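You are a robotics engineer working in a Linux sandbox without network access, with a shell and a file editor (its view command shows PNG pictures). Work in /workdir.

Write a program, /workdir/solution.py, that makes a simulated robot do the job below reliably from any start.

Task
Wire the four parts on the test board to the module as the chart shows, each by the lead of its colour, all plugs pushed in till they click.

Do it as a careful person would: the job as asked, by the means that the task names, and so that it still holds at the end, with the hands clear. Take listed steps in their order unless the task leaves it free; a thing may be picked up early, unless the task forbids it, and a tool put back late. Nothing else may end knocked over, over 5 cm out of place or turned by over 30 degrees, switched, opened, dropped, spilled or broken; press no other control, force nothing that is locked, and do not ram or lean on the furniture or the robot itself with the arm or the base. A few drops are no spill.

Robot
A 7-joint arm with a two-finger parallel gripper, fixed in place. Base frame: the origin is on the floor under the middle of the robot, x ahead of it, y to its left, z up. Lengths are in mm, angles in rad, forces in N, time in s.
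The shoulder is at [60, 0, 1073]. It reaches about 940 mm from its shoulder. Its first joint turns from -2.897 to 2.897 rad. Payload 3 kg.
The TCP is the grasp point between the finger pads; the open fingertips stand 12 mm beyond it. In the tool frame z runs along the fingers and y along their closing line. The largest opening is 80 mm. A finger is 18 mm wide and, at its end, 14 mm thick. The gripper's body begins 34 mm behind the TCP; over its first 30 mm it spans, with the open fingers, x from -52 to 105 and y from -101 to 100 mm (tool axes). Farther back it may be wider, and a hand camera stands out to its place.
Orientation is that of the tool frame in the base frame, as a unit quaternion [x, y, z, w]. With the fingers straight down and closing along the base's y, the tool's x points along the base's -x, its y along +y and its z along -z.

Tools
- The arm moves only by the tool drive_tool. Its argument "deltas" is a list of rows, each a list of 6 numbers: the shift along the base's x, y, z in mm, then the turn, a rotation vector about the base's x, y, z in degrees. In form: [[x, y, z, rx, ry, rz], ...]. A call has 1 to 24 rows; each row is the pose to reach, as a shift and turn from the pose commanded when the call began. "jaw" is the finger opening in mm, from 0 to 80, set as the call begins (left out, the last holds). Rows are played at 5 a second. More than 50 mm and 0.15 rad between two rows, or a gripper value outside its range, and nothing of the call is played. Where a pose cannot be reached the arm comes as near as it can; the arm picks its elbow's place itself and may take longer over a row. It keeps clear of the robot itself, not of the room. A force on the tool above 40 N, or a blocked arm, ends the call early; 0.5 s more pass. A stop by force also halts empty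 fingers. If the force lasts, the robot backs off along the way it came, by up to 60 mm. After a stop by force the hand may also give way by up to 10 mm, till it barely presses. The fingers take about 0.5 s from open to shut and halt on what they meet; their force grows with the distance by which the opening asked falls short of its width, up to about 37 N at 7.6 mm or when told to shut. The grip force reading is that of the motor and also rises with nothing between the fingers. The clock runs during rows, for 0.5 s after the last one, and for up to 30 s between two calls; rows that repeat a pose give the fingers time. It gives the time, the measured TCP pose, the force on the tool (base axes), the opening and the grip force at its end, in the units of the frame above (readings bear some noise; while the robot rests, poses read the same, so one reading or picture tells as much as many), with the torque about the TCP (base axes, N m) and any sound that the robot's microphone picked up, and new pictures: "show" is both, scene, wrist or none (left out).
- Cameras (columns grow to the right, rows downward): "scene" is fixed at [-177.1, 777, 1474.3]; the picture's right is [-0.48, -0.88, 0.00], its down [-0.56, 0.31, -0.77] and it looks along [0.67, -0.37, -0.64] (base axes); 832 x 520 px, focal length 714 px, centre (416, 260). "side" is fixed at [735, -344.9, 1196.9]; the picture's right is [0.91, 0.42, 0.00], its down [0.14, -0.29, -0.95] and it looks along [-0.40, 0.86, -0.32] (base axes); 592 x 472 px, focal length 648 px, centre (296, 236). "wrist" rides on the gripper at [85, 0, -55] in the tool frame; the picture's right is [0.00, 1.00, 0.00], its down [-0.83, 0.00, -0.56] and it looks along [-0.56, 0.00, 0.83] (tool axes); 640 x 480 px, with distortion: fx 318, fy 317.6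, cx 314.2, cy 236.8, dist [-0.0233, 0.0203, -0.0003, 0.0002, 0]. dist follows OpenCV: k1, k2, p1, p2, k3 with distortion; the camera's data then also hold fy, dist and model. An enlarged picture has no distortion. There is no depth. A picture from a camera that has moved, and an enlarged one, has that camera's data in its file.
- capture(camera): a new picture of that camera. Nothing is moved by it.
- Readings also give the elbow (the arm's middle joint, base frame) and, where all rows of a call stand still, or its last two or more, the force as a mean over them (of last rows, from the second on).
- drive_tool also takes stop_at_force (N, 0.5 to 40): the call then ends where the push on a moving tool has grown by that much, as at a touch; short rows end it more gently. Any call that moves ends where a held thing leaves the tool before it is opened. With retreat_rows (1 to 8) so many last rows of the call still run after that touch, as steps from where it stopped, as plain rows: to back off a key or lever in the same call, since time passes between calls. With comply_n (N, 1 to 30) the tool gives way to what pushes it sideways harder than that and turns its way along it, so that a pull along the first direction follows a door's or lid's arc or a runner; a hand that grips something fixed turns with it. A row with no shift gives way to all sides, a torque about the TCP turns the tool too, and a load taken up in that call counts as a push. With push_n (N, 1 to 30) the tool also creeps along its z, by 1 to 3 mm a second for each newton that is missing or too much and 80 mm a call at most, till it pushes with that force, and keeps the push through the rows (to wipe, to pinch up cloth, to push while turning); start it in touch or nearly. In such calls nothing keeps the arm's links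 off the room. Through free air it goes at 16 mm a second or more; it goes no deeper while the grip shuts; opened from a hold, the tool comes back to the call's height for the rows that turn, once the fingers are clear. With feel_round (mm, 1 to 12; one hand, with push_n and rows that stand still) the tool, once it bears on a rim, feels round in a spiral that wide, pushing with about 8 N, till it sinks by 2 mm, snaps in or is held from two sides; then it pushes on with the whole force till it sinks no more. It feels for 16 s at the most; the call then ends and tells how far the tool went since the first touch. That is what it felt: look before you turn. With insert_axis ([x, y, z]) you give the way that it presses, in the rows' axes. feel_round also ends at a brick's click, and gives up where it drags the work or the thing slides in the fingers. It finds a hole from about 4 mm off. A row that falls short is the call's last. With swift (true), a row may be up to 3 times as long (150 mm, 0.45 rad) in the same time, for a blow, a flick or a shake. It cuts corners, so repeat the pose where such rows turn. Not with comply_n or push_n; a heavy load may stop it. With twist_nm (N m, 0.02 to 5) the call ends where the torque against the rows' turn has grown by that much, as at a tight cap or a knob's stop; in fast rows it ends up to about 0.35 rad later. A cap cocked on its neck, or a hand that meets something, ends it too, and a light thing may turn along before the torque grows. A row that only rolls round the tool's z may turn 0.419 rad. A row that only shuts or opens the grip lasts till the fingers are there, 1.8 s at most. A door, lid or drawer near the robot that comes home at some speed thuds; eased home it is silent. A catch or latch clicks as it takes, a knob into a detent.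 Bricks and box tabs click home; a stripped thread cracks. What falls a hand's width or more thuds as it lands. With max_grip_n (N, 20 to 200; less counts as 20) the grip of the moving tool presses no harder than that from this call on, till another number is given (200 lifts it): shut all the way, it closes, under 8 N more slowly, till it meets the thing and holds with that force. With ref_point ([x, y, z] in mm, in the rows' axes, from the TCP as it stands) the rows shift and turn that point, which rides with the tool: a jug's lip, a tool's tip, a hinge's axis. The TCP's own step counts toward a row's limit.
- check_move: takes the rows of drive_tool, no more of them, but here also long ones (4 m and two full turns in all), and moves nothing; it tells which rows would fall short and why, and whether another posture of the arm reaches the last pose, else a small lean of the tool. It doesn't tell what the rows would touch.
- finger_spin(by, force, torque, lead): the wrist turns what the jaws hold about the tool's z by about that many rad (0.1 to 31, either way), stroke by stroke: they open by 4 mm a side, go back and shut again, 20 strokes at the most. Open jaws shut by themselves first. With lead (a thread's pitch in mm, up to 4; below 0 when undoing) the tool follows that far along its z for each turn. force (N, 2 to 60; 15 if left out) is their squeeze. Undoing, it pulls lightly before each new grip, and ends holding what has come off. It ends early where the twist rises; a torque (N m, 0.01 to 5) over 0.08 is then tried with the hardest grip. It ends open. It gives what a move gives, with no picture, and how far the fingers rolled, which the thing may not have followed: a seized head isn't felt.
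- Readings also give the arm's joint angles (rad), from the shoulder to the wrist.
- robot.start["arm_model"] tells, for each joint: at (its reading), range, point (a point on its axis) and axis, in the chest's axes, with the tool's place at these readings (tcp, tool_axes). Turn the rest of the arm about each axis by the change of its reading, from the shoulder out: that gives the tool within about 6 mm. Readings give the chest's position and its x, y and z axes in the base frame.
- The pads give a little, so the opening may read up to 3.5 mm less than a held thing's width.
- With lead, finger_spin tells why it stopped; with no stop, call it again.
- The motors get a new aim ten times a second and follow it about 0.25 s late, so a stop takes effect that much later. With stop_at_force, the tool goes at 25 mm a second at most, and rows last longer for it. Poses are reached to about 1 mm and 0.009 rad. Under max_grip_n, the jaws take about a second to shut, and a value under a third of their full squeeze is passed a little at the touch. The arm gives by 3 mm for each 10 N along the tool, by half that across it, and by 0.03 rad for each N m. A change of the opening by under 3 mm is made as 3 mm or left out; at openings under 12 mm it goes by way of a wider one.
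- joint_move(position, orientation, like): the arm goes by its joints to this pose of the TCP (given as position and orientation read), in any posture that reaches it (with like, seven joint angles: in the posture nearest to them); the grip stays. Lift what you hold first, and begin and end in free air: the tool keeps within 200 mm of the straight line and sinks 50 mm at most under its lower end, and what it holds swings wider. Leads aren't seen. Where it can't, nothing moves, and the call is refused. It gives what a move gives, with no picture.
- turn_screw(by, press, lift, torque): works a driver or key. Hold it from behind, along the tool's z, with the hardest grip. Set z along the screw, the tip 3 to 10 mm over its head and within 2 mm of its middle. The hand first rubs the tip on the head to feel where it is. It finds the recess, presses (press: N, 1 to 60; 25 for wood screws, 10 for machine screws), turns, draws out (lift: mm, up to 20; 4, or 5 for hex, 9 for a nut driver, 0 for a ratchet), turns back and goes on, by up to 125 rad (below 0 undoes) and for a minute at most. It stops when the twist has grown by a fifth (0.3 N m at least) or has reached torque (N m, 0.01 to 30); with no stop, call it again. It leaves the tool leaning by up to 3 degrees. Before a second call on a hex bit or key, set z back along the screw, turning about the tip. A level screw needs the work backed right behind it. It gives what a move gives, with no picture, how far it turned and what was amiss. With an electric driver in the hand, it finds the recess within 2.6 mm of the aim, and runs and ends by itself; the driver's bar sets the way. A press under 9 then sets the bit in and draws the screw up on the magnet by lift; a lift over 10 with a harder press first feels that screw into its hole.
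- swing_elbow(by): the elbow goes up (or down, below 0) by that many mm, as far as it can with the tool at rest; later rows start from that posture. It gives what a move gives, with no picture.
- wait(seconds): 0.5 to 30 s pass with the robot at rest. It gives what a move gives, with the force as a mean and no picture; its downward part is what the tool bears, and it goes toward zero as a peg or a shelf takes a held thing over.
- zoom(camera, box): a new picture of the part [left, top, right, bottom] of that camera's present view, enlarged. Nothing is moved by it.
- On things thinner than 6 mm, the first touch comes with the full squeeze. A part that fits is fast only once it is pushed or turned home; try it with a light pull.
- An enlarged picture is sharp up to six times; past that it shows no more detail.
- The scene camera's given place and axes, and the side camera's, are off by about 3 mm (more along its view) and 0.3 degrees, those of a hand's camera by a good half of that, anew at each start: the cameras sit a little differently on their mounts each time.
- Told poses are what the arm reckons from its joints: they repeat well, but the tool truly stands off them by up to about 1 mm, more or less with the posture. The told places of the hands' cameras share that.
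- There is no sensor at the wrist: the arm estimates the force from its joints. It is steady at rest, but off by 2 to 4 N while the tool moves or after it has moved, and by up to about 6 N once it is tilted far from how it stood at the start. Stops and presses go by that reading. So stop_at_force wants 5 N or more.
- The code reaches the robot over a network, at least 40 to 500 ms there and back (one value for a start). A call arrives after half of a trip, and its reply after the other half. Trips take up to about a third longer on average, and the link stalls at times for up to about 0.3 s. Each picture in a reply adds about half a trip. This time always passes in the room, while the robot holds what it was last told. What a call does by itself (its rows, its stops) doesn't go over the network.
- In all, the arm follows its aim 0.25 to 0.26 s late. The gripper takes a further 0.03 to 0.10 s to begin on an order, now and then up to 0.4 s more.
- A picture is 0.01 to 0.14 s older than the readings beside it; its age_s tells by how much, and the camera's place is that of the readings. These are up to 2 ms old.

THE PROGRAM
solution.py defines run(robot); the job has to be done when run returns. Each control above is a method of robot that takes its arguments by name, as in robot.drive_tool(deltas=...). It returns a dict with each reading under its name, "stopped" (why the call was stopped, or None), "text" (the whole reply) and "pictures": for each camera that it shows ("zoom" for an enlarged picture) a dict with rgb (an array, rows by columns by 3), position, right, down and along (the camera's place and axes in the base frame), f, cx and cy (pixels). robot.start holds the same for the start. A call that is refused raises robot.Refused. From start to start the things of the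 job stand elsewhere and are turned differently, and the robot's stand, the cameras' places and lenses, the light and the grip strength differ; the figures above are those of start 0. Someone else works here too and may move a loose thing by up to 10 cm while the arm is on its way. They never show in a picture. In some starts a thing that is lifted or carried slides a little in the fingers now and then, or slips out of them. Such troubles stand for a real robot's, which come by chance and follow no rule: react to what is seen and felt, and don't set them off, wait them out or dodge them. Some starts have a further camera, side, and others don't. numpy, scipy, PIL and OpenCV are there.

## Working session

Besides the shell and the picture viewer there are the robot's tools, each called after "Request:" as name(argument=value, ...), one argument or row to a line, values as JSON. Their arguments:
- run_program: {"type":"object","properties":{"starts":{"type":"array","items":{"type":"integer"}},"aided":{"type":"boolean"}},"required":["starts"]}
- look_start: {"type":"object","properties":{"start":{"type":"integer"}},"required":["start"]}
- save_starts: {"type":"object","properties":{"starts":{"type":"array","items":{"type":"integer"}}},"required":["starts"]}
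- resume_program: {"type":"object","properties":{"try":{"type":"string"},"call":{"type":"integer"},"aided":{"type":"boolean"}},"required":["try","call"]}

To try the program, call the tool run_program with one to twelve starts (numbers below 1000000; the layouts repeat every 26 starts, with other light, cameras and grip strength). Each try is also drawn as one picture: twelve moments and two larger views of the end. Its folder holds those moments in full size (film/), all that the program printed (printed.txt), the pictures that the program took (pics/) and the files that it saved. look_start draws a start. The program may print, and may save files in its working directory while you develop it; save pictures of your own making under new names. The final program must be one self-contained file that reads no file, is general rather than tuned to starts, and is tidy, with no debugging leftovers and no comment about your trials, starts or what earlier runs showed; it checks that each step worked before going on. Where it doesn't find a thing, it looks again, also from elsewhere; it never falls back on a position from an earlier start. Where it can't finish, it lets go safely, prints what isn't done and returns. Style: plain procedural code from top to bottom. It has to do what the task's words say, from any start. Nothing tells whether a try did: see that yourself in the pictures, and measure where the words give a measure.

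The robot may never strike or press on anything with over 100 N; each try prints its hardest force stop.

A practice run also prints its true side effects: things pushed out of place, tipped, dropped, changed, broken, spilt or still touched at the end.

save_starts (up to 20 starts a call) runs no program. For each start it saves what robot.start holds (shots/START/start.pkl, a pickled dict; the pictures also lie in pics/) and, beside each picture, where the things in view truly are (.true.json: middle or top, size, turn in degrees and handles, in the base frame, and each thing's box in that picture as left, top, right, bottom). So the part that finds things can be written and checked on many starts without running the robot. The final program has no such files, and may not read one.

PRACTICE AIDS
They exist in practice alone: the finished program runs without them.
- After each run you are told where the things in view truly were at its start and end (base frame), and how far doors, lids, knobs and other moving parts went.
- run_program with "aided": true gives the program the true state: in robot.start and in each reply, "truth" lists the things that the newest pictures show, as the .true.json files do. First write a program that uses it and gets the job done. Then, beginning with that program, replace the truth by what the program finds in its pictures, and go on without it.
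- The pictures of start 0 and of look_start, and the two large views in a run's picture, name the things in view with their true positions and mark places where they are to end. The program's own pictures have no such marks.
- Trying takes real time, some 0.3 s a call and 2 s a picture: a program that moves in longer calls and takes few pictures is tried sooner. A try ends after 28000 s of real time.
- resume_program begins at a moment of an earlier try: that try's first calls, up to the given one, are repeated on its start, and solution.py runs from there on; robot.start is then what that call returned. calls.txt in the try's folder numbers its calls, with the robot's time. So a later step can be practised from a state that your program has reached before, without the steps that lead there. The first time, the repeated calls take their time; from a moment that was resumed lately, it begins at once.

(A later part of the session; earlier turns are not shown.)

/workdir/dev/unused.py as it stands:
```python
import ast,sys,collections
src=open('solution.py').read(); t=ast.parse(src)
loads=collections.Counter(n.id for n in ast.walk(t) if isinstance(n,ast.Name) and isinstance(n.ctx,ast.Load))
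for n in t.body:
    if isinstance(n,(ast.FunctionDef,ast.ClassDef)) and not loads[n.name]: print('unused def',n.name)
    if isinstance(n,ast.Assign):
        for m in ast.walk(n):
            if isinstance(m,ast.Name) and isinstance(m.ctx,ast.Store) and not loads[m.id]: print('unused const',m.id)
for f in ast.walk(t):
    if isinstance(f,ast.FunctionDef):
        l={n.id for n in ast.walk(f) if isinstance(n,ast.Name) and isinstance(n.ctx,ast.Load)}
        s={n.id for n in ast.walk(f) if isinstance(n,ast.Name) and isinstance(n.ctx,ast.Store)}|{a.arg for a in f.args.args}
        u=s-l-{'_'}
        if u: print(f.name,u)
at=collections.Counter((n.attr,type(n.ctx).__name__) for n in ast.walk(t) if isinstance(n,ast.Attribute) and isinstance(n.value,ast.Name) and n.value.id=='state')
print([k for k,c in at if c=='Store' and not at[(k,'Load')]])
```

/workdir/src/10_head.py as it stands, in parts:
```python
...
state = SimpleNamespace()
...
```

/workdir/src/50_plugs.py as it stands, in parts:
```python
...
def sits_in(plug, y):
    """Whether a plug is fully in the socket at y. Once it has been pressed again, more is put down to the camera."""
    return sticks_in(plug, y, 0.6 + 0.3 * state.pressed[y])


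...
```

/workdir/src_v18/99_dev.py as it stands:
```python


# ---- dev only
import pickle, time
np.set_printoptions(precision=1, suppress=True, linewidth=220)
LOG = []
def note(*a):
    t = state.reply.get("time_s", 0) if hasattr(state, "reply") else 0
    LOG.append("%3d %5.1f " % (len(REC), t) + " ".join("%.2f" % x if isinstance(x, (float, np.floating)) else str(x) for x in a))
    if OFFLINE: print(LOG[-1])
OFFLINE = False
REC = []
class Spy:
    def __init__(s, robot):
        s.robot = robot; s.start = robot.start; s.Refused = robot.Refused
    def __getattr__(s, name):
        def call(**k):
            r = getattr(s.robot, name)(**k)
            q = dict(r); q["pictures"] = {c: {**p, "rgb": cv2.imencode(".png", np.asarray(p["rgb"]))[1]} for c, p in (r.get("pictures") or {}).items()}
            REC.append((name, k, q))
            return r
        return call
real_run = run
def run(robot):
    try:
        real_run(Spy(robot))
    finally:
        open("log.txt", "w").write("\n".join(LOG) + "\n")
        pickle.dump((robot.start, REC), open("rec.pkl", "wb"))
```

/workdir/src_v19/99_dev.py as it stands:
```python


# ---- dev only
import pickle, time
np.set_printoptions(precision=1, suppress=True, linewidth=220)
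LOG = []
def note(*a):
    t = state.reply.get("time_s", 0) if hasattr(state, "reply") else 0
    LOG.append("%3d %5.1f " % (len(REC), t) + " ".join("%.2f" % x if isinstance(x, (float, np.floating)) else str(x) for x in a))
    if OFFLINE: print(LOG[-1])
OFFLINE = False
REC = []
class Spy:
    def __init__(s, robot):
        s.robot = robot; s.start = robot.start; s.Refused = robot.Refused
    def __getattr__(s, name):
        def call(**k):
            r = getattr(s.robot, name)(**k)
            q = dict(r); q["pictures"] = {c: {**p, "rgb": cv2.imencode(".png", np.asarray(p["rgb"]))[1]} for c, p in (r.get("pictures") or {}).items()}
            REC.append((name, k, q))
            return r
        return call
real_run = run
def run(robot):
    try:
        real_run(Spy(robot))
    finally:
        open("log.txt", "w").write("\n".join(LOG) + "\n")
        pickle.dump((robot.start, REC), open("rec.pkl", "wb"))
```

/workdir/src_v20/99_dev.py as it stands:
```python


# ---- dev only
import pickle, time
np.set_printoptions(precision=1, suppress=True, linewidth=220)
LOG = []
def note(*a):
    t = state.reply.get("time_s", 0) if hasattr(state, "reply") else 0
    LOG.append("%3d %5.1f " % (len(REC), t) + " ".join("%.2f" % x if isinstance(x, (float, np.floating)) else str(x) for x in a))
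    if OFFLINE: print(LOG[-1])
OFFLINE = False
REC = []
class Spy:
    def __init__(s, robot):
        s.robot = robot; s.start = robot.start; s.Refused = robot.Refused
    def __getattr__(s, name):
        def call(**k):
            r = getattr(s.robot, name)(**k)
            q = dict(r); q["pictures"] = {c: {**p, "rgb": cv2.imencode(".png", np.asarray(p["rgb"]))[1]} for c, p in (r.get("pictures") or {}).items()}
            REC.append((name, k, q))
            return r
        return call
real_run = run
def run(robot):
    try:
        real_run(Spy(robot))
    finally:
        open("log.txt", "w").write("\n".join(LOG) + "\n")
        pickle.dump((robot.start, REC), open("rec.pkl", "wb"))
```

```bash
cd /workdir && for d in $(ls -d runs/* | tail -2); do echo == $d; grep -v -E ' fit |check|plan ' $d/log.txt | tr -s ' ' | cut -c1-160; done
```

```text
== runs/070_start205
 0 469.4 sockets [586. 515.7 740.1 45. 0. 0. ]
 0 469.4 camera shift [-1.7 1.6 1.7]
 1 470.6 play 3 {'jaw': 80.0} -> [-120.4 0.2 299.3 0.1 20.2 0.3] F [-0.8 0.6 0.8] gap 79.70 None None 
 2 473.4 play 10 {'jaw': 80.0} -> [ -5.5 -254.8 104.8 0.2 -0.1 -0. ] F [-2. 1.1 -0.6] gap 79.70 None None 
 3 473.4 socket -255.00 [ 0.6 -0.1 -0.1 -0.1 0. 0.2] 0.85
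 4 475.1 play 4 {'jaw': 80.0} -> [ -5.1 -154.4 104.8 0. -0.1 -0. ] F [-1.9 2.8 0.5] gap 79.70 None None 
 5 475.1 socket -155.00 [ 0.6 0.1 -0.2 -0.1 0. 0.7] 0.83
 6 476.8 play 4 {'jaw': 80.0} -> [ -4.7 -62.9 104.8 0. -0.1 -0. ] F [-1.4 1.7 -0.8] gap 79.70 None None 
 7 476.8 socket -63.00 [ 0.5 0.1 0. -0.1 -0. 0.3] 0.73
 8 478.1 play 3 {'jaw': 80.0} -> [ -4.9 -21.1 104.9 0. -0.1 -0. ] F [-0.4 1.7 0.7] gap 79.70 None None 
 9 478.1 socket -21.00 [ 0.4 -0.1 -0.1 0.1 0. 0.4] 0.85
 10 479.5 play 3 {'jaw': 80.0} -> [ -5.3 20.6 105.1 0. -0.1 -0. ] F [1.1 2.6 0.6] gap 79.70 None None 
 11 479.5 socket 21.00 [-1.1 -0.7 0.2 2.2 -0. -0. ] 0.75
 11 479.5 socket 21.00 [-1. -0.6 0.1 2.9 -0. 2.2] 0.73
 11 479.5 socket 21.00 [ 0. 1.1 0. -8.7 -0. -0.2] 0.11
 12 480.8 play 2 {'jaw': 80.0} -> [ 9.5 46.3 104.5 0. -0.1 -0. ] F [-1.1 2.3 0.4] gap 79.70 None None 
 13 480.8 socket 21.00 [-1. -1.2 0.2 3.9 0.1 1.7] 0.58
 13 480.8 socket 21.00 [-0.8 -1.2 0.1 4.5 -0.1 0.8] 0.58
 13 480.8 socket 21.00 [ 0.4 0.9 0. -8.9 0. -0.1] 0.12
 14 482.2 play 3 {'jaw': 80.0} -> [ 9.7 -4.5 105.3 0. -0.1 0.1] F [-1.3 2.8 -0.1] gap 79.70 None None 
 15 482.2 socket 21.00 [-0.8 -0.2 0.1 1.2 0. -1. ] 0.62
 15 482.2 socket 21.00 [ 0.5 -0.4 0.1 3. 0.1 -0.4] 0.27
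 15 482.2 socket 21.00 [ 1. 1.6 -0. -8.3 0.1 0.4] 0.13
 16 483.6 play 3 {'jaw': 80.0} -> [ -5.2 62.8 105. 0. -0.1 -0. ] F [-0.4 1.3 0.1] gap 79.70 None None 
 17 483.6 socket 63.00 [ 0.4 0.1 -0.1 -0.4 -0. 0.7] 0.70
 18 485.2 play 4 {'jaw': 80.0} -> [ -4.9 155.4 105.3 0. 0.3 0.1] F [-0.3 3.1 -0.8] gap 79.70 None None 
 19 485.2 socket 155.00 [0.6 0. 0. 0.2 0. 0.5] 0.85
 20 486.8 play 4 {'jaw': 80.0} -> [ -5.2 254.9 105.1 0. 0.3 0.1] F [-1.3 2.5 0.3] gap 79.70 None None 
 21 486.8 socket 255.00 [ 0.7 0.1 -0.1 0.1 0. 0. ] 0.85
 22 489.8 play 11 {'jaw': 80.0} -> [-120.1 -0.9 300.1 -0.2 20.1 0. ] F [-1.8 2. 0.7] gap 79.70 None None 
 23 489.8 loose red [(array([-1.5, 21.9, 22. , 7.5]), 1.0), (array([-1.5, 21.3, 22. , 0. ]), 1.0), (array([-2.1, 21.9, 22. , 7.5]), 1.0), (array([-2.1, 21.3, 22
 24 492.4 play 8 {'jaw': 60.0} -> [ 45.7 83.7 121.9 7.6 0.1 0.1] F [-0.6 2.5 -0.9] gap 59.50 None None 
 26 493.9 play 4 {'jaw': 60.0} -> [-4.9 21.4 96.9 7.6 -0.1 0.1] F [-0.1 0.5 0. ] gap 59.50 None None 
 27 493.9 plug red [-14.5 20.3 44. 2.3 4.4 1.1] for 21.00
 29 497.7 play 3 {'jaw': 21.5} -> [-20.4 19.7 79.8 2. -5.7 1.1] F [-0.5 3.3 0.2] gap 21.70 None None 
 30 499.9 play 8 {'stop_at_force': 9} -> [-18.9 19.6 52.3 2. -5.6 1.1] F [ 1.2 1.5 -1.6] gap 21.70 None None 
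 31 501.3 play 3 {'jaw': 0.0} -> [-19. 19.5 52.4 2. -5.7 1.1] F [ 0.9 1.3 -1.2] gap 15.20 None None 
 32 502.9 play 5 {} -> [-17.3 20.7 50.7 -0. -9.7 -0.2] F [-14. 2. 2.6] gap 15.20 None None 
 32 502.9 pushed: short -0.07 push 14.92 off [-0.3 0.8 -0. 0.3 -0.2] clicked False
 33 504.3 play 4 {} -> [-17.1 20.6 50.6 -0.1 -9.4 -0.1] F [-27.9 1.4 6.9] gap 15.20 None None 
 33 504.3 pushed: short -0.28 push 28.78 off [-0.4 0.7 -0.1 0.6 -0.1] clicked False
 34 505.2 play 2 {} -> [-17.3 20.6 50.7 -0.1 -9.4 -0.3] F [-2.2 2.8 -0.7] gap 15.20 None None 
 35 506.6 play 3 {'jaw': 25.0} -> [-17.3 20.6 50.7 -0.1 -9.4 -0.3] F [-1.4 3.1 -0.8] gap 25.40 None None 
 36 508.0 play 4 {} -> [-23.4 21.3 89.8 -0.1 -9.4 -0.3] F [ 0.6 1.3 -0.2] gap 25.40 None None 
 37 510.2 play 8 {'jaw': 80.0} -> [-119.8 -0.1 300.7 -0.1 19.9 0. ] F [-1.4 1.1 -1. ] gap 80.00 None None 
 38 513.0 play 10 {'jaw': 80.0} -> [ -5.2 -255.1 104.8 -0.2 0.1 0.3] F [-0.6 0.8 -0.6] gap 80.00 None None 
 39 513.0 socket -255.00 [ 0.3 -0. -0.2 -0.1 0.1 0.2] 0.85
 40 514.6 play 4 {'jaw': 80.0} -> [ -5.2 -154.8 105.1 -0.1 0. -0.1] F [-1.8 2.5 -0.7] gap 80.00 None None 
 41 514.6 socket -155.00 [ 0.6 0. -0.2 -0. 0. 0.8] 0.85
 42 516.2 play 4 {'jaw': 80.0} -> [ -4.2 -62.6 105.2 -0.2 0.1 -0.1] F [-1.4 0.8 -0.7] gap 80.00 None None 
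 43 516.2 socket -63.00 [ 0.4 0.2 0. -0.1 -0. 0.3] 0.74
 44 517.5 play 3 {'jaw': 80.0} -> [ -5.1 -20.9 104.9 0.2 -0. 0.1] F [0.6 2.1 1. ] gap 80.00 None None 
 45 517.5 socket -21.00 [ 0.4 0. -0.1 0.1 0. 0.4] 0.85
 46 518.9 play 3 {'jaw': 80.0} -> [ -4.8 21.1 104.5 0.2 0. 0. ] F [-2.2 0.4 -0.2] gap 80.00 None None 
 47 518.9 socket 21.00 [ 0.5 -0.1 0. 0.1 0. -0.7] 0.69
 48 520.3 play 3 {'jaw': 80.0} -> [ -4.8 63.4 105.3 0.2 -0. 0.1] F [0.3 3. 0.6] gap 80.00 None None 
 49 520.3 socket 63.00 [ 0.3 0.3 -0.1 -0.4 -0.1 0.7] 0.72
 50 521.9 play 4 {'jaw': 80.0} -> [ -5.2 155.1 105.1 0. 0. 0. ] F [-2.3 1.7 -1.9] gap 80.00 None None 
 51 521.9 socket 155.00 [ 0.9 0. 0.1 0.2 -0. 0.5] 0.85
 52 523.5 play 4 {'jaw': 80.0} -> [ -5.3 254.8 104.7 0. 0. 0. ] F [ 0.3 1.7 -0.8] gap 80.00 None None 
 53 523.5 socket 255.00 [ 0.7 0.1 -0.2 0.2 0. 0.1] 0.85
== runs/071_start207
 0 426.8 sockets [586.7 515.6 740.2 45. 0. 0. ]
 0 426.8 camera shift [ 1.8 -0.1 -2. ]
 1 428.0 play 3 {'jaw': 80.0} -> [-120.5 0.6 299.6 0.1 20.2 0.4] F [ 0.2 -2.1 -1.6] gap 80.20 None None 
 2 430.8 play 10 {'jaw': 80.0} -> [ -5.2 -255.3 104.5 -0.1 0. -0.1] F [0.5 2.1 0.5] gap 80.20 None None 
 3 430.8 socket -255.00 [ 0.4 -0.2 -0.3 -0. 0.1 -0.1] 0.85
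 4 432.5 play 4 {'jaw': 80.0} -> [ -4.7 -154.4 104.5 0.4 -0. 0.1] F [-1.2 -1.1 -0.1] gap 80.20 None None 
 5 432.5 socket -155.00 [ 0.6 0.4 -0.1 -0.2 0. 0. ] 0.85
 6 434.1 play 4 {'jaw': 80.0} -> [ -4.9 -62.6 104.9 0.3 -0. 0.1] F [-1.4 -1.8 0.1] gap 80.20 None None 
 7 434.1 socket -63.00 [ 0.1 0.2 -0.1 -0.6 -0. -1.6] 0.73
 8 435.8 play 3 {'jaw': 80.0} -> [ -4.9 -20.9 105.5 -0.2 0.1 0. ] F [-0.1 -1.3 -0.9] gap 80.20 None None 
 9 435.8 socket -21.00 [-1.1 -0.2 -0.3 1. 0.2 0.5] 0.81
 9 435.8 socket -21.00 [-1.2 -0.2 -0.2 1.4 0.1 0.2] 0.79
 9 435.8 socket -21.00 [-1.4 1.2 -0. -8.3 -0. -0.7] 0.12
 10 437.1 play 2 {'jaw': 80.0} -> [ 10.4 4.5 104.4 -0.2 0.1 0.1] F [-0.4 -1.8 -0.6] gap 80.20 None None 
 11 437.1 socket -21.00 [-0.7 0.1 -0. -0.3 -0.3 0.1] 0.62
 11 437.1 socket -21.00 [-0.1 -1.3 -0. 8.1 -0.1 0.6] 0.16
 11 437.1 socket -21.00 [ 0.1 1.2 0. -7.7 -0. 0.7] 0.15
 12 438.7 play 3 {'jaw': 80.0} -> [ 10.2 -46.4 105. -0.1 -0. 0.1] F [ 0.8 -0.7 -1.4] gap 80.20 None None 
 13 438.7 socket -21.00 [-0.8 -0.7 -0.1 2. -0.2 -0.3] 0.65
 13 438.7 socket -21.00 [-0.8 -0.8 -0. 2.2 -0.1 -0.4] 0.62
 13 438.7 socket -21.00 [-0. 1. -0. -7.9 -0. -0.5] 0.14
 14 440.4 play 3 {'jaw': 80.0} -> [ -5.4 21.1 105.1 -0.1 0. 0. ] F [-0.1 -0.4 -0.2] gap 80.20 None None 
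 15 440.4 socket 21.00 [-0. -0.2 -0.1 -0.3 0.1 -0. ] 0.82
 16 441.9 play 3 {'jaw': 80.0} -> [ -4.7 63. 105.1 -0.1 0.1 0. ] F [-1.3 -0.6 -1.4] gap 80.20 None None 
 17 441.9 socket 63.00 [ 0.2 -0.1 -0. 0.1 -0. -0.2] 0.70
 18 443.5 play 4 {'jaw': 80.0} -> [ -5.4 155.2 104.6 0.3 0. -0.1] F [-0.3 -0.6 -0.1] gap 80.20 None None 
 19 443.5 socket 155.00 [ 0.4 0.1 -0.1 0.2 0.1 -0.1] 0.85
 20 445.2 play 4 {'jaw': 80.0} -> [ -4.7 255.1 104.8 0.3 0. -0.1] F [ 1.1 -1.1 -1.3] gap 80.20 None None 
 21 445.2 socket 255.00 [ 0.3 -0. -0.2 0.7 0.1 -0.2] 0.85
 22 448.4 play 11 {'jaw': 80.0} -> [-120.2 -0.3 300.5 0.1 20. 0.1] F [-0.2 -0.4 -1.7] gap 80.20 None None 
 23 448.4 loose green [(array([ -0.9, -23.1, 22. , 0. ]), 1.0)]
 24 451.2 play 8 {'jaw': 60.0} -> [ 54.3 32. 122. 0.1 -0. 0.1] F [-0.6 -0.3 0.5] gap 60.00 None None 
 26 453.6 play 4 {'jaw': 60.0} -> [ -3.5 -23.2 96.7 0.1 -0. 0.1] F [-0.4 -0.5 -0.1] gap 60.00 None None 
 27 453.6 plug green [-13.1 -21.1 41.1 0.9 -3.8 0. ] for -21.00
 28 458.8 play 8 {'jaw': 80.0} -> [-119.6 0.3 300. 0.1 19.8 -0.2] F [ 0.8 0.8 -1.1] gap 80.20 None None 
```

```bash
cd /workdir && ls src && wc -l src/* && cat src/80_main* | head -300
```

```text
10_head.py
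20_motion.py
30_board.py
40_chart.py
50_plugs.py
60_grip.py
70_insert.py
80_main.py
99_dev.py
  198 src/10_head.py
  191 src/20_motion.py
  174 src/30_board.py
   79 src/40_chart.py
  277 src/50_plugs.py
  320 src/60_grip.py
   82 src/70_insert.py
  162 src/80_main.py
   29 src/99_dev.py
 1512 total
# ---------------------------------------------------------------- the job

MOST_ROUNDS = 50
PATIENCE = 10  # setbacks with one lead before another gets its turn


def jobs_in_view(view, colour, ends):
    """For each loose plug of a lead: its rough pose, its socket and the plug at the other end."""
    sockets = sorted(y for y in ends if y not in state.seated)
    plugs = loose_plugs(view, colour)[:len(sockets)] if sockets else []
    mates = [seated_pose(y) for y in ends if y in state.seated] or [None]
    if len(plugs) == 2:
        # The plug on the left goes to the socket on the left, so that the cord stays uncrossed.
        left = sum(turn_of(p).apply([0, 1, 0]) for p in plugs) + [0, 0.5, 0]
        plugs.sort(key=lambda p: p[:3] @ left)
        mates = plugs[::-1]
    elif plugs:
        sockets.sort(key=lambda y: abs(y - plugs[0][1]))
    return [SimpleNamespace(colour=colour, plug=plug, y=y, mate=mate, overview=view)
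            for plug, y, mate in zip(plugs, sockets, mates)]


def times_not_found(plug):
    """How often a close look has failed to show a plug at this place."""
    return sum(np.linalg.norm(plug[:2] - other[:2]) < 15 for other in state.not_found)


def choose_job(wiring):
    """Look over the table for the next plug: that of the lead in hand, else the nearest to the board.

    In this order no finished lead comes to lie across one that has yet to be lifted.
    """
    def turn(colour):
        return sum(state.setbacks[y] for y in wiring[colour]) // PATIENCE, colour != state.lead

    def doubts(job):
        return (job.mate is None) + times_not_found(job.plug)

    def rank(job):
        return doubts(job) // 2, turn(job.colour), doubts(job), 100 * (state.setbacks[job.y] // 2) - job.plug[0]

    due = min(turn(colour) for colour, ends in wiring.items() if not state.seated.issuperset(ends))
    jobs = []
    for spot in LOOKOUTS:
        return_to(spot)
        view = look()
        jobs += [job for colour, ends in wiring.items() for job in jobs_in_view(view, colour, ends)]
        best = min(jobs, key=rank, default=None)
        if best is None:
            continue
        best.neighbours = [job.plug for job in jobs if job.overview is best.overview and job is not best]
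        if not doubts(best) and turn(best.colour) == due:
            break
    return best


def uncover(job):
    """Note that a plug was not made out from near. If that goes on, draw it from under what hides it."""
    state.not_found.append(job.plug)
    in_socket = np.linalg.norm(along_sight(job.overview, job.plug[:3], SOCKET_Z) - seated_pose(job.y)[:3]) < 15
    if times_not_found(job.plug) > 2 and not in_socket:
        state.checked.clear()
        tow(job)


def connect(job):
    """Take one plug and put it into its socket. False if it was only moved to where it can be taken better."""
    state.lead = job.colour
    plug, views = inspect_plug(job.colour, job.plug, side=(-1) ** state.setbacks[job.y])
    if plug is None:
        uncover(job)
        raise Trouble(f"the {job.colour} plug is not where it was seen")
    job.plug = plug
    note("plug", job.colour, job.plug, "for", job.y)
    if sits_in(job.plug, job.y):
        state.checked.add(job.y)
        return True
    state.checked.clear()
    cords = cords_round(job, views)
    grip = plan_grip(job.plug, cords, job.y)
    if sticks_in(job.plug, job.y) and state.pressed[job.y] < 2:
        return press_again(job, grip)
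    if grip is None or state.misses[job.y] >= (1 if grip.crowd > 50 else 3):
        state.misses[job.y] = 0
        by_board = plug[0] > BOARD_FRONT - 28 and state.setbacks[job.y] % 3 < 2
        if not (by_board and tow(job)):
            nudge(job, cords)
        return False
    note("grip", grip.path[-1], grip.opening, grip.held, len(grip.path), "crowd", int(grip.crowd))
    state.misses[job.y] += 1
    take(grip)
    state.misses[job.y] = 0
    at_socket = job.plug[0] > -NOSE_TIP - 2 and job.plug[2] > SOCKET_Z - 8
    lift(job.plug, grip, NOSE_LENGTH + 6 if at_socket else overhang(job, views))
    if can_insert(grip.held, job.y):
        return plug_in(job, grip.held)
    lay_down(job, grip.held)
    return False


def free_the_hand(job):
    """After a setback: put down whatever is still held, and lift the hand."""
    if job is not None and 2 < gap() < 19 and state.reply["grasp_force"] > 8:
        lay_down(job, pose(3, 0, -12))
    drive(lifted(hand(), TRAVEL_HEIGHT), step=20)


def check_sockets(colours, sockets):
    """Those of the sockets whose plug has been seen to be home since anything was last handled."""
    return_to(LOOKOUTS[0])
    state.checked |= {y for y in sorted(sockets) if y not in state.checked and is_home(colours[y], y)}
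    return state.checked.intersection(sockets)


def wire(wiring):
    """Put in plug after plug, till all are seen to be home."""
    colours = {y: colour for colour, ends in wiring.items() for y in ends}
    for _ in range(MOST_ROUNDS):
        job = None
        try:
            if state.popped:
                state.popped = False
                state.seated = check_sockets(colours, state.seated)
            job = choose_job(wiring) if len(state.seated) < len(colours) else None
            if job is None:
                state.seated = check_sockets(colours, colours)
                if len(state.seated) == len(colours):
                    return
            elif connect(job):
                state.seated.add(job.y)
            else:
                state.setbacks[job.y] += 1
        except (Trouble, state.robot.Refused) as trouble:
            note("TROUBLE", trouble)
            print("Trying again:", trouble)
            if job is not None:
                state.setbacks[job.y] += 1
            free_the_hand(job)
    missing = sorted({colours[y] for y in colours if y not in state.seated})
    raise Trouble(f"these leads are not plugged in at both ends: {', '.join(missing) or 'not checked'}")


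def init_state(robot):
    state.robot, state.reply, state.frame = robot, robot.start, pose()
    state.clicked = state.popped = False
    state.aim, state.gains, state.camera_shift = hand_in_base(), np.ones(3), np.zeros(3)
    state.seated, state.checked, state.lead, state.postures = set(), set(), None, {}
    state.setbacks, state.misses, state.pressed = Counter(), Counter(), Counter()
    state.tried, state.not_found, state.laid = [], [], []


def run(robot):
    init_state(robot)
    mount_camera(robot.start["pictures"]["wrist"])
    try:
        find_board()
        wire(read_chart())
        print("Done: all plugs are in their sockets.")
    except (Trouble, robot.Refused) as trouble:
        print("Not done:", trouble)
    if state.postures:
        drive(lifted(hand(), TRAVEL_HEIGHT), LOOKOUTS[0], jaw=80.0)
```

```bash
cd /workdir && cat dev/build.py && cat dev/res.py && cat dev/e15.py && diff -r src_v20 src
```

```text
import glob,sys,re
final='final' in sys.argv
extra=[a for a in sys.argv[1:] if a.endswith('.py')]
files=[f for f in sorted(glob.glob('/workdir/src/*.py')) if '99_' not in f]
s='\n\n\n'.join(open(f).read().strip('\n') for f in files+extra)+'\n'
if final: s=''.join(l for l in s.splitlines(True) if not l.lstrip().startswith('note('))
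else: s+=open('/workdir/src/99_dev.py').read()
compile(s,'solution','exec')
open('/workdir/solution.py','w').write(s);print(len(s.splitlines()),'lines')
RES={469.4: {'frame': [586.0, 515.7, 740.1, 45.0, 0.0, 0.0], 'shift': [-1.7, 1.6, 1.7], 'gains': [0.9737325310707092, 0.9936777949333191, 1.034488320350647], 'seated': [255.0, 155.0, 63.0, 21.0, -21.0, -63.0, -155.0, -255.0], 'lens': {'axes': [[0.0005044533213889049, 0.9999992650520474, -0.0011024618864207058], [0.8271571071738083, 0.0002022892879358081, 0.5619707102073029], [0.5619705202043102, -0.0011953971760287703, -0.8271563972108832]], 'eye': [-85.5, -0.39999999999997726, 55.09999999999991], 'focal': [318.0, 317.6], 'centre': [313.7, 236.3], 'dist': [-0.0233, 0.0203, -0.0003, 0.0002, 0.0]}}, 426.8: {'frame': [586.7, 515.6, 740.2, 45.0, 0.0, 0.0], 'shift': [1.8, -0.1, -2.0], 'gains': [1.0033526420593262, 0.9919139742851257, 1.0048338174819946], 'seated': [255.0, 155.0, 63.0, 21.0, -21.0, -63.0, -155.0, -255.0], 'lens': {'axes': [[7.603561407739729e-05, 0.9999999201520309, -0.00039231940619924787], [0.8263458263475932, 0.00015810806905469484, 0.5631629873133988], [0.5631630043748418, -0.00036701194747349624, -0.8263457483437137]], 'eye': [-85.5, 0.2897993102007236, 55.10068979931033], 'focal': [318.0, 317.6], 'centre': [313.7, 236.3], 'dist': [-0.0233, 0.0203, -0.0003, 0.0002, 0.0]}}}

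WIRING={"yellow":(63.,-155.),"red":(21.,255.),"green":(-21.,-255.),"blue":(-63.,155.)}
def resume(robot):
    R=RES[min(RES,key=lambda t:abs(t-robot.start["time_s"]))]
    init_state(robot)
    state.frame,state.camera_shift,state.gains,state.seated=np.array(R["frame"]),np.array(R["shift"]),np.array(R["gains"]),set(R["seated"])
    state.lens=SimpleNamespace(image=np.zeros((480,640,3)),**{k:np.array(v) for k,v in R["lens"].items()})
    note("sockets",state.frame);note("camera shift",state.camera_shift)
MOST_ROUNDS = 8
def run(robot):
    resume(robot)
    try:
        wire(WIRING)
    except Trouble as t:
        print(t)
diff -r src_v20/10_head.py src/10_head.py
34a35
> NOSE_LENGTH = NOSE_TIP - BODY_HALF[0]
diff -r src_v20/50_plugs.py src/50_plugs.py
168,169c168,169
< def sits_in(plug, y):
<     """Whether a plug in this pose is fully in the socket at y; its cord may pull it askew."""
---
> def sticks_in(plug, y, short=NOSE_LENGTH - 2):
>     """Whether a plug in this pose is in the socket at y, but for so many mm; its cord may pull it askew."""
171c171,176
<     return -1.2 < depth < 2.5 and abs(aside) < 5 and abs(above) < 4 and np.abs(plug[3:5]).max() < 15
---
>     return -short < depth < 2.5 and abs(aside) < 5 and abs(above) < 4 and np.abs(plug[3:5]).max() < 15
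> 
> 
> def sits_in(plug, y):
>     """Whether a plug is fully in the socket at y. Once it has been pressed again, more is put down to the camera."""
>     return sticks_in(plug, y, 0.6 + 0.3 * state.pressed[y])
239c244
<         if plug is not None and not any(sits_in(plug, y) for y in state.seated):
---
>         if plug is not None and not any(sticks_in(plug, y) for y in state.seated):
diff -r src_v20/60_grip.py src/60_grip.py
8a9,10
>                        grid(np.linspace(-32, 32, 5), [-101, 101], range(42, 83, 8)),
>                        grid([-32, 32], np.linspace(-76, 76, 7), range(42, 83, 8)),
diff -r src_v20/70_insert.py src/70_insert.py
3d2
< NOSE_LENGTH = NOSE_TIP - BODY_HALF[0]
58a58,68
> 
> 
> def press_again(job, grip):
>     """Push home a plug that has been drawn part of the way out of its socket. False if it can't be gripped for that."""
>     state.pressed[job.y] += 1
>     if grip is None or not can_insert(grip.held, job.y):
>         return False
>     take(grip)
>     push_home(hand_for(seated_pose(job.y), grip.held), grip.held)
>     let_go()
>     return True
diff -r src_v20/80_main.py src/80_main.py
80a81,82
>     if sticks_in(job.plug, job.y) and state.pressed[job.y] < 2:
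>         return press_again(job, grip)
91,92c93,94
<     sticks_in_socket = job.plug[0] > -NOSE_TIP - 2 and job.plug[2] > SOCKET_Z - 8
<     lift(job.plug, grip, NOSE_LENGTH + 6 if sticks_in_socket else overhang(job, views))
---
>     at_socket = job.plug[0] > -NOSE_TIP - 2 and job.plug[2] > SOCKET_Z - 8
>     lift(job.plug, grip, NOSE_LENGTH + 6 if at_socket else overhang(job, views))
146c148
<     state.setbacks, state.misses = Counter(), Counter()
---
>     state.setbacks, state.misses, state.pressed = Counter(), Counter(), Counter()
```

```bash
cd /workdir && cat src/70_insert.py && sed -n 150,277p src/50_plugs.py
```

```text
# ---------------------------------------------------------------- plugging in

STANDOFF = NOSE_LENGTH + 17
GIVE = 0.27  # mm by which the arm gives for each newton of the push
HARDEST_PUSH = 31.0
LAST_PUSH = 22.0  # after the click, which comes just before the stop


def sight(job, held):
    """From one picture of plug and socket: how the plug is held, and the pose it has when home."""
    view = look(place(hand(), place(held, [3, 0, 0])), 230)
    held = plug_in_hand(view, job.colour, held)
    if held is None:
        raise Trouble("the plug is not seen in the fingers")
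    home = seated_pose(job.y)
    seen = see_sockets(view, [job.y], 3)
    note("aim", held, "socket", None if seen is None else seen[0] - [0, job.y, SOCKET_Z])
    if seen is not None and np.abs(seen[0][1:] - home[1:3]).max() < 2.5:
        home[1:3] += 0.7 * (seen[0][1:] - home[1:3])
    return held, home


def push_home(end, held):
    """Push the held plug along x till it has clicked and is at its stop. At the pose end the hand has it home."""
    state.clicked = False
    rest = force()[0]
    target = end + pose(x=max(hand()[0] - end[0], -NOSE_LENGTH) + 4.5)
    for _ in range(9):
        stopped = not drive(target, step=1.5)
        push, short = rest - force()[0], end[0] - hand()[0]
        note("pushed: short", short, "push", push, "off", (hand() - end)[1:], "clicked", state.clicked)
        on_rim = push > 12 and short > NOSE_LENGTH - 1.8
        missing = (LAST_PUSH if state.clicked else HARDEST_PUSH) - push
        if stopped or on_rim or missing < 3 or short < -2 or not holding(held):
            break
        target[0] += min(4.0, missing * GIVE)
    drive(hand())
    return state.clicked


def plug_in(job, held):
    """Carry the held plug to its socket and push it in. False if it had to be laid down for a new grip."""
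    before = hand_for(seated_pose(job.y, STANDOFF), held)
    carry(held, lifted(before, CARRY_HEIGHT) - pose(x=12), before)
    for dy, dz in ((0, 0), (0, 0), (0, 0.7), (0, -0.7), (0.9, 0), (-0.9, 0)):
        held, home = sight(job, held)
        if not can_insert(held, job.y):
            break
        end = hand_for(home + pose(y=dy, z=dz), held)
        carry(held, end - pose(x=NOSE_LENGTH + 3.5))
        if push_home(end, held):
            let_go()
            return True
        drive(hand() - pose(x=12), step=4)
        carry(held, hand_for(seated_pose(job.y, STANDOFF), held))
    lay_down(job, held)
    return False


def press_again(job, grip):
    """Push home a plug that has been drawn part of the way out of its socket. False if it can't be gripped for that."""
    state.pressed[job.y] += 1
    if grip is None or not can_insert(grip.held, job.y):
        return False
    take(grip)
    push_home(hand_for(seated_pose(job.y), grip.held), grip.held)
    let_go()
    return True


def is_home(colour, y):
    """Look whether a plug of this colour sits fully in the socket at y."""
    for x, across in ((-5, 0), (10, 25), (10, -25)):
        travel(pose(x, y + across, TRAVEL_HEIGHT), jaw=80.0)
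        view = look(seated_pose(y)[:3], 200)
        for yaw in (0, 8, -8):
            start = compose(pose(0, y, SOCKET_Z, yaw), pose(-BODY_HALF[0]))
            plug, share = fit_plug([view], colour, start, start, np.array([4, 1, 0.3, 3, 1, 2.0]))
            note("socket", y, plug - seated_pose(y), share)
            if share > 0.5 and sits_in(plug, y):
                return True
    return False

    def share(image, *points):
        return sample(image, project(view, place_level(frames, grid(*points)))).mean(1)

    body = share(np.maximum(own, 0.7 * others), [-9, -3, 3, 9], [-5.5, 0, 5.5], [-3, 3])
    sleeve = share(np.maximum(own, 0.5 * others), [-15, -18, -21, -24], [0], [0])
    beside = (share(own, [-8, 0, 8], [-14, 14], [0]) + share(own, [-20], [-10, 10], [0])) / 2
    nose = share(own, [18, 21], [-3, 3], [2])
    pale = share(brightness(view), [17, 20], [-2, 2], [3]) / (share(brightness(view), [17, 26], [-13, 13], [0]) + 1)
    scores = 0.5 * body + 0.3 * sleeve - 0.3 * beside - 0.3 * nose + 0.2 * np.clip((pale - 1) / 0.35, 0, 1)
    return pose(*frames[np.argmax(scores)]), float(scores.max())


def seated_pose(y, short=0.0):
    """The pose of a plug in the socket at y, or so many mm short of it."""
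    return pose(-BODY_HALF[0] - short, y, SOCKET_Z)


def sticks_in(plug, y, short=NOSE_LENGTH - 2):
    """Whether a plug in this pose is in the socket at y, but for so many mm; its cord may pull it askew."""
    depth, aside, above = place(plug, [BODY_HALF[0], 0, 0]) - [0, y, SOCKET_Z]
    return -short < depth < 2.5 and abs(aside) < 5 and abs(above) < 4 and np.abs(plug[3:5]).max() < 15


def sits_in(plug, y):
    """Whether a plug is fully in the socket at y. Once it has been pressed again, more is put down to the camera."""
    return sticks_in(plug, y, 0.6 + 0.3 * state.pressed[y])


def loose_plugs(view, colour):
    """The rough poses of the plugs of a colour that the view shows outside the sockets."""
    taken = [along_sight(view, seated_pose(y)[:3], BODY_HALF[2]) for y in state.seated]
    found = []
    for point in plug_blobs(view, colour, (-360, 130, -420, 420)):
        on_fixture = point[0] > 18 and abs(point[1]) < BOARD_HALF + 20
        if not on_fixture and all(np.linalg.norm(point - other) > 18 for other in taken):
            found.append(rough_plug(view, colour, along_sight(view, point, BODY_HALF[2] + rest_height(point))))
    note("loose", colour, [(p[:4], round(score, 2)) for p, score in found])
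    plugs = []
    for plug, score in sorted(found, key=lambda f: -f[1]):
        if score > 0.62 and all(np.linalg.norm(plug[:2] - other[:2]) > 13 for other in plugs):
            plugs.append(plug)
    return plugs


def thickness_map(view, colour, near):
    """How far (mm) each pixel lies within a lead of this colour, for things near a point."""
    scale = view.focal[0] / np.linalg.norm(near - eye_of(view))
    return cv2.distanceTransform(np.uint8(colour_map(view, colour) > 0.5), cv2.DIST_L2, 3) / np.float32(scale)


def within_colour(views, colour, start):
    """The pose near start in which a plug's body and sleeve lie within its colour in all views."""
    points = np.vstack([grid([-1, 1], [-1, 1], [-1, 1]) * (BODY_HALF - 0.6), ring(-22, 2.5)[::2]])
    outside = [cv2.distanceTransform(np.uint8(colour_map(v, colour) < 0.5), cv2.DIST_L2, 3)
               * np.float32(np.linalg.norm(start[:3] - eye_of(v)) / v.focal[0]) for v in views]

    def misses(p):
        return np.r_[(*(sample(image, project(v, place(p, points))) for v, image in zip(views, outside)),
                      (p - start) / [30, 30, 30, 90, 90, 90])]

    def slopes(p):
        steps = np.diag([0.5, 0.5, 0.5, 2, 2, 2])
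        return np.transpose([(misses(p + step) - misses(p - step)) / (2 * step.sum()) for step in steps])

    return least_squares(misses, start, slopes, loss="soft_l1", max_nfev=15).x


def fit_near(views, colour, point):
    """The pose of the plug that the first of two close views shows at a point. None if none fits."""
    top, rear = views
    ray = np.array([along_sight(top, point, z) for z in np.arange(BODY_HALF[2], 85, 1.5)])
    inside = sample(thickness_map(rear, colour, point), project(rear, ray))
    rough, _ = rough_plug(top, colour, ray[np.argmax(np.minimum(inside, 8) - 0.03 * ray[:, 2])])
    best, best_share = None, 0.58
    for yaw, pitch, roll in itertools.product((0, 180), (0, 35, -35), (0, 90, 45, -45)):
        start = within_colour(views, colour, rough + pose(yaw=yaw, pitch=pitch, roll=roll))
        plug, share = fit_plug(views, colour, start, start, np.array([10, 10, 8, 30, 20, 20.0]))
        note("  fit", start, "->", plug, share)
        if share > best_share + 0.1 * (yaw != 0):
            best = pose(*plug[:3], wrap(plug[3], WRIST_MIDDLE), plug[4], (plug[5] + 90) % 180 - 90)
            best_share = share + 0.06
        if share > 0.85:
            break
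    return best


def close_fit(views, colour, guess):
    """The pose of the loose plug nearest to a guess, from two close views. None if none is seen."""
    x, y = guess[:2]
    aim = along_sight(views[0], guess[:3], BODY_HALF[2])
    blobs = plug_blobs(views[0], colour, (x - 55, x + 55, y - 55, y + 55))
    for point in sorted(blobs, key=lambda point: np.linalg.norm(point - aim))[:4]:
        plug = fit_near(views, colour, point)
        if plug is not None and not any(sticks_in(plug, y) for y in state.seated):
            return plug
    return None


def inspect_plug(colour, guess, side):
    """Look at a plug from two near places. Gives its pose, or None, and the views."""
    views = []
    for offset in (pose(55, 55 * side, 100), pose(-3, 0, 60)):
        spot = compose(pose(*guess[:3], np.clip(wrap(guess[3], WRIST_MIDDLE), -115, 195)), offset)
        spot[3] = wrap(spot[3], WRIST_MIDDLE)
        spots = (spot + pose(x=-back, z=up) for back, up in grid(range(0, 81, 10), range(0, 46, 5)))
        travel(next((p for p in spots if clearance(p, 60) >= 15), lifted(spot, 260)), jaw=60.0)
        views.append(look(guess[:3], 300))
    return close_fit(views, colour, guess), views


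def plug_in_hand(view, colour, expected):
    """The held plug's pose in the hand's frame, or None if it can't be made out."""
    here = in_board(view.hand)
    best, best_share = None, 0.65
    for roll, x, z, pitch in itertools.product((0, 14, -14), (0, 5, -5), (0, -4), (0, -13, -26, 13, -39, 26)):
        start = expected + pose(x=x, z=z, pitch=pitch, roll=roll)

        def behind_pads(points):
            return (np.abs(points[:, 1]) > 6) & (np.abs(place(start, points)[:, 0] - 3) < 12)

        held, share = fit_plug([view], colour, start, expected, np.array([3, 0.7, 4, 2, 20, 10.0]), here, behind_pads)
        note("  held", start, "->", held, share)
        if share > best_share:
            best, best_share = held, share + 0.02
        if share > 0.88:
            break
    return best
```

```bash
cd /workdir && cp -r src src_v21 && python3 - <<'E'
p='src/80_main.py'
s=open(p).read()
s=s.replace("    if sits_in(job.plug, job.y):\n        state.checked.add","    if state.pressed[job.y] and sits_in(job.plug, job.y):\n        state.checked.add")
open(p,'w').write(s)
E
sed -n 66,100p src/80_main.py; python3 dev/build.py dev/res.py dev/e15.py; awk 'length>120' src/*.py
```

```text
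def connect(job):
    """Take one plug and put it into its socket. False if it was only moved to where it can be taken better."""
    state.lead = job.colour
    plug, views = inspect_plug(job.colour, job.plug, side=(-1) ** state.setbacks[job.y])
    if plug is None:
        uncover(job)
        raise Trouble(f"the {job.colour} plug is not where it was seen")
    job.plug = plug
    note("plug", job.colour, job.plug, "for", job.y)
    if state.pressed[job.y] and sits_in(job.plug, job.y):
        state.checked.add(job.y)
        return True
    state.checked.clear()
    cords = cords_round(job, views)
    grip = plan_grip(job.plug, cords, job.y)
    if sticks_in(job.plug, job.y) and state.pressed[job.y] < 2:
        return press_again(job, grip)
    if grip is None or state.misses[job.y] >= (1 if grip.crowd > 50 else 3):
        state.misses[job.y] = 0
        by_board = plug[0] > BOARD_FRONT - 28 and state.setbacks[job.y] % 3 < 2
        if not (by_board and tow(job)):
            nudge(job, cords)
        return False
    note("grip", grip.path[-1], grip.opening, grip.held, len(grip.path), "crowd", int(grip.crowd))
    state.misses[job.y] += 1
    take(grip)
    state.misses[job.y] = 0
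    at_socket = job.plug[0] > -NOSE_TIP - 2 and job.plug[2] > SOCKET_Z - 8
    lift(job.plug, grip, NOSE_LENGTH + 6 if at_socket else overhang(job, views))
    if can_insert(grip.held, job.y):
        return plug_in(job, grip.held)
    lay_down(job, grip.held)
    return False


1541 lines
    note("   play", len(path), options, "->", hand(), "F", force(), "gap", gap(), str(state.reply["stopped"])[:70], state.reply.get("heard"), "SHORT" * fell_short())
    LOG.append("%3d %5.1f " % (len(REC), t) + " ".join("%.2f" % x if isinstance(x, (float, np.floating)) else str(x) for x in a))
            q = dict(r); q["pictures"] = {c: {**p, "rgb": cv2.imencode(".png", np.asarray(p["rgb"]))[1]} for c, p in (r.get("pictures") or {}).items()}
```

Request:
resume_program(
  try="069_start207",
  call=269,
)

```text
start 207: the program ran to its end; ended at 485 s after 54 calls; force stops 0; side effects: none; picture: runs/072_start207/film.png
truly, at the start (base frame, mm): red lead middle [372.0, 631.0, 743.0]; red plug middle [443.0, 543.0, 747.0], turned -172.0 degrees; red plug middle [394.0, 536.0, 747.0], turned -172.0 degrees; blue lead middle [605.0, 197.0, 743.0]; blue plug middle [570.0, 300.0, 747.0], turned 31.0 degrees; blue plug middle [528.0, 274.0, 747.0], turned 31.0 degrees; yellow lead middle [314.0, 539.0, 743.0]; yellow plug middle [388.0, 460.0, 747.0], turned -150.0 degrees; yellow plug middle [345.0, 435.0, 747.0], turned -150.0 degrees; green lead middle [604.0, 377.0, 743.0]; green plug middle [543.0, 467.0, 747.0], turned 47.0 degrees; green plug middle [509.0, 431.0, 747.0], turned 47.0 degrees
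truly, at the end (base frame, mm): red lead middle [426.0, 544.0, 765.0]; red plug middle [397.0, 687.0, 782.0], turned -44.0 degrees; red plug middle [563.0, 522.0, 782.0], turned -45.0 degrees; blue lead middle [481.0, 476.0, 763.0]; blue plug middle [622.0, 462.0, 782.0], turned -46.0 degrees; blue plug middle [468.0, 617.0, 782.0], turned -45.0 degrees; yellow lead middle [546.0, 411.0, 763.0]; yellow plug middle [533.0, 551.0, 782.0], turned -45.0 degrees; yellow plug middle [687.0, 397.0, 782.0], turned -45.0 degrees; green lead middle [648.0, 358.0, 760.0]; green plug middle [758.0, 327.0, 782.0], turned -45.0 degrees; green plug middle [593.0, 492.0, 781.0], turned -45.0 degrees; wiring chart middle [693.0, 759.0, 873.0], turned -38.0 degrees; notebook middle [435.0, 1015.0, 746.0], turned -37.0 degrees
```

```bash
cd /workdir && grep -v "   play\|  fit\|  held" runs/072_start207/log.txt | cut -c1-170 | tail -50
```

```text
  0 426.8 sockets [586.7 515.6 740.2  45.    0.    0. ]
  0 426.8 camera shift [ 1.8 -0.1 -2. ]
  3 430.8 socket -255.00 [ 0.4 -0.2 -0.3 -0.   0.1 -0.1] 0.85
  5 432.4 socket -155.00 [ 0.3  0.  -0.1 -0.1  0.1  0. ] 0.85
  7 434.1 socket -63.00 [ 0.1  0.2 -0.1 -0.6 -0.  -1.7] 0.73
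  9 435.8 socket -21.00 [-0.8 -0.1 -0.3  1.   0.1  0.3] 0.81
  9 435.8 socket -21.00 [-0.9 -0.1 -0.2  1.3  0.1  0.2] 0.77
  9 435.8 socket -21.00 [-0.4  1.3  0.  -8.1 -0.  -0.7] 0.15
 11 437.2 socket -21.00 [-1.   0.1 -0.1 -0.3 -0.2 -0. ] 0.63
 11 437.2 socket -21.00 [-0.4 -1.3 -0.   7.8 -0.   0.4] 0.16
 11 437.2 socket -21.00 [-0.3  1.2  0.  -7.4 -0.   0.7] 0.16
 13 438.7 socket -21.00 [-0.9 -0.4 -0.1  2.1 -0.2 -0. ] 0.61
 13 438.7 socket -21.00 [ 0.8 -0.5  0.   4.9 -0.  -0.6] 0.25
 13 438.7 socket -21.00 [-0.4  1.3 -0.  -7.7 -0.1 -0.5] 0.13
 15 440.3 socket 21.00 [ 0.3  0.1  0.  -0.3 -0.  -0. ] 0.68
 17 441.7 socket 63.00 [ 0.1 -0.1 -0.1  0.1 -0.  -0.3] 0.72
 19 443.6 socket 155.00 [ 0.4 -0.  -0.1  0.2  0.  -0.1] 0.85
 21 445.2 socket 255.00 [ 0.1 -0.  -0.2  0.7  0.1 -0.1] 0.85
 23 448.3 loose green [(array([ -1. , -23.1,  22. ,   0. ]), 1.0)]
 27 452.4 plug green [-13.3 -21.2  40.8   0.5  -0.8  -1. ] for -21.00
 28 452.4    check {'stopped': None, 'every row is in reach': ''}
 28 452.4     plan 7.86 [-17.8 -21.1  48.7   0.7 -10.8  -1. ] [ 3.   0.  -8.5  0.  10.   0. ] 1 0.00
 32 462.6 pushed: short -0.14 push 10.89 off [-0.1 -0.6  0.1  0.2  0. ] clicked False
 33 464.0 pushed: short -0.49 push 25.74 off [-0.  -0.5  0.   0.9  0.2] clicked False
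 34 465.0 pushed: short -0.63 push 29.13 off [-0.  -0.4  0.   1.   0.2] clicked False
 40 473.5 socket -255.00 [ 0.1 -0.1 -0.3 -0.   0.1 -0.1] 0.85
 42 475.2 socket -155.00 [ 0.4  0.1 -0.2 -0.2  0.1 -0.1] 0.85
 44 476.9 socket -63.00 [-0.1  0.4 -0.1 -0.6 -0.  -1.7] 0.74
 46 478.3 socket -21.00 [-0.1 -0.1 -0.2  0.1  0.   0.5] 0.85
 48 479.8 socket 21.00 [ 0.3 -0.1  0.1 -0.3 -0.  -0. ] 0.70
 50 481.2 socket 63.00 [ 0.1 -0.2 -0.1  0.1 -0.  -0.3] 0.72
 52 483.1 socket 155.00 [ 0.1  0.2 -0.1  0.2  0.1 -0.1] 0.85
 54 484.7 socket 255.00 [ 0.2 -0.1 -0.1  0.7  0.  -0.1] 0.85
```

```bash
cd /workdir && python3 dev/build.py final && awk 'length>120' solution.py; python3 dev/unused.py; grep -n "note(\|open(\|truth\|pickle" solution.py; cp solution.py solution_final_v22.py; rm -rf src_v22; cp -r src src_v22; md5sum solution.py
```

```text
1470 lines
unused def run
[]
fbd0b2b5fa13a9556d36c2c3fcaa3c51  solution.py
```

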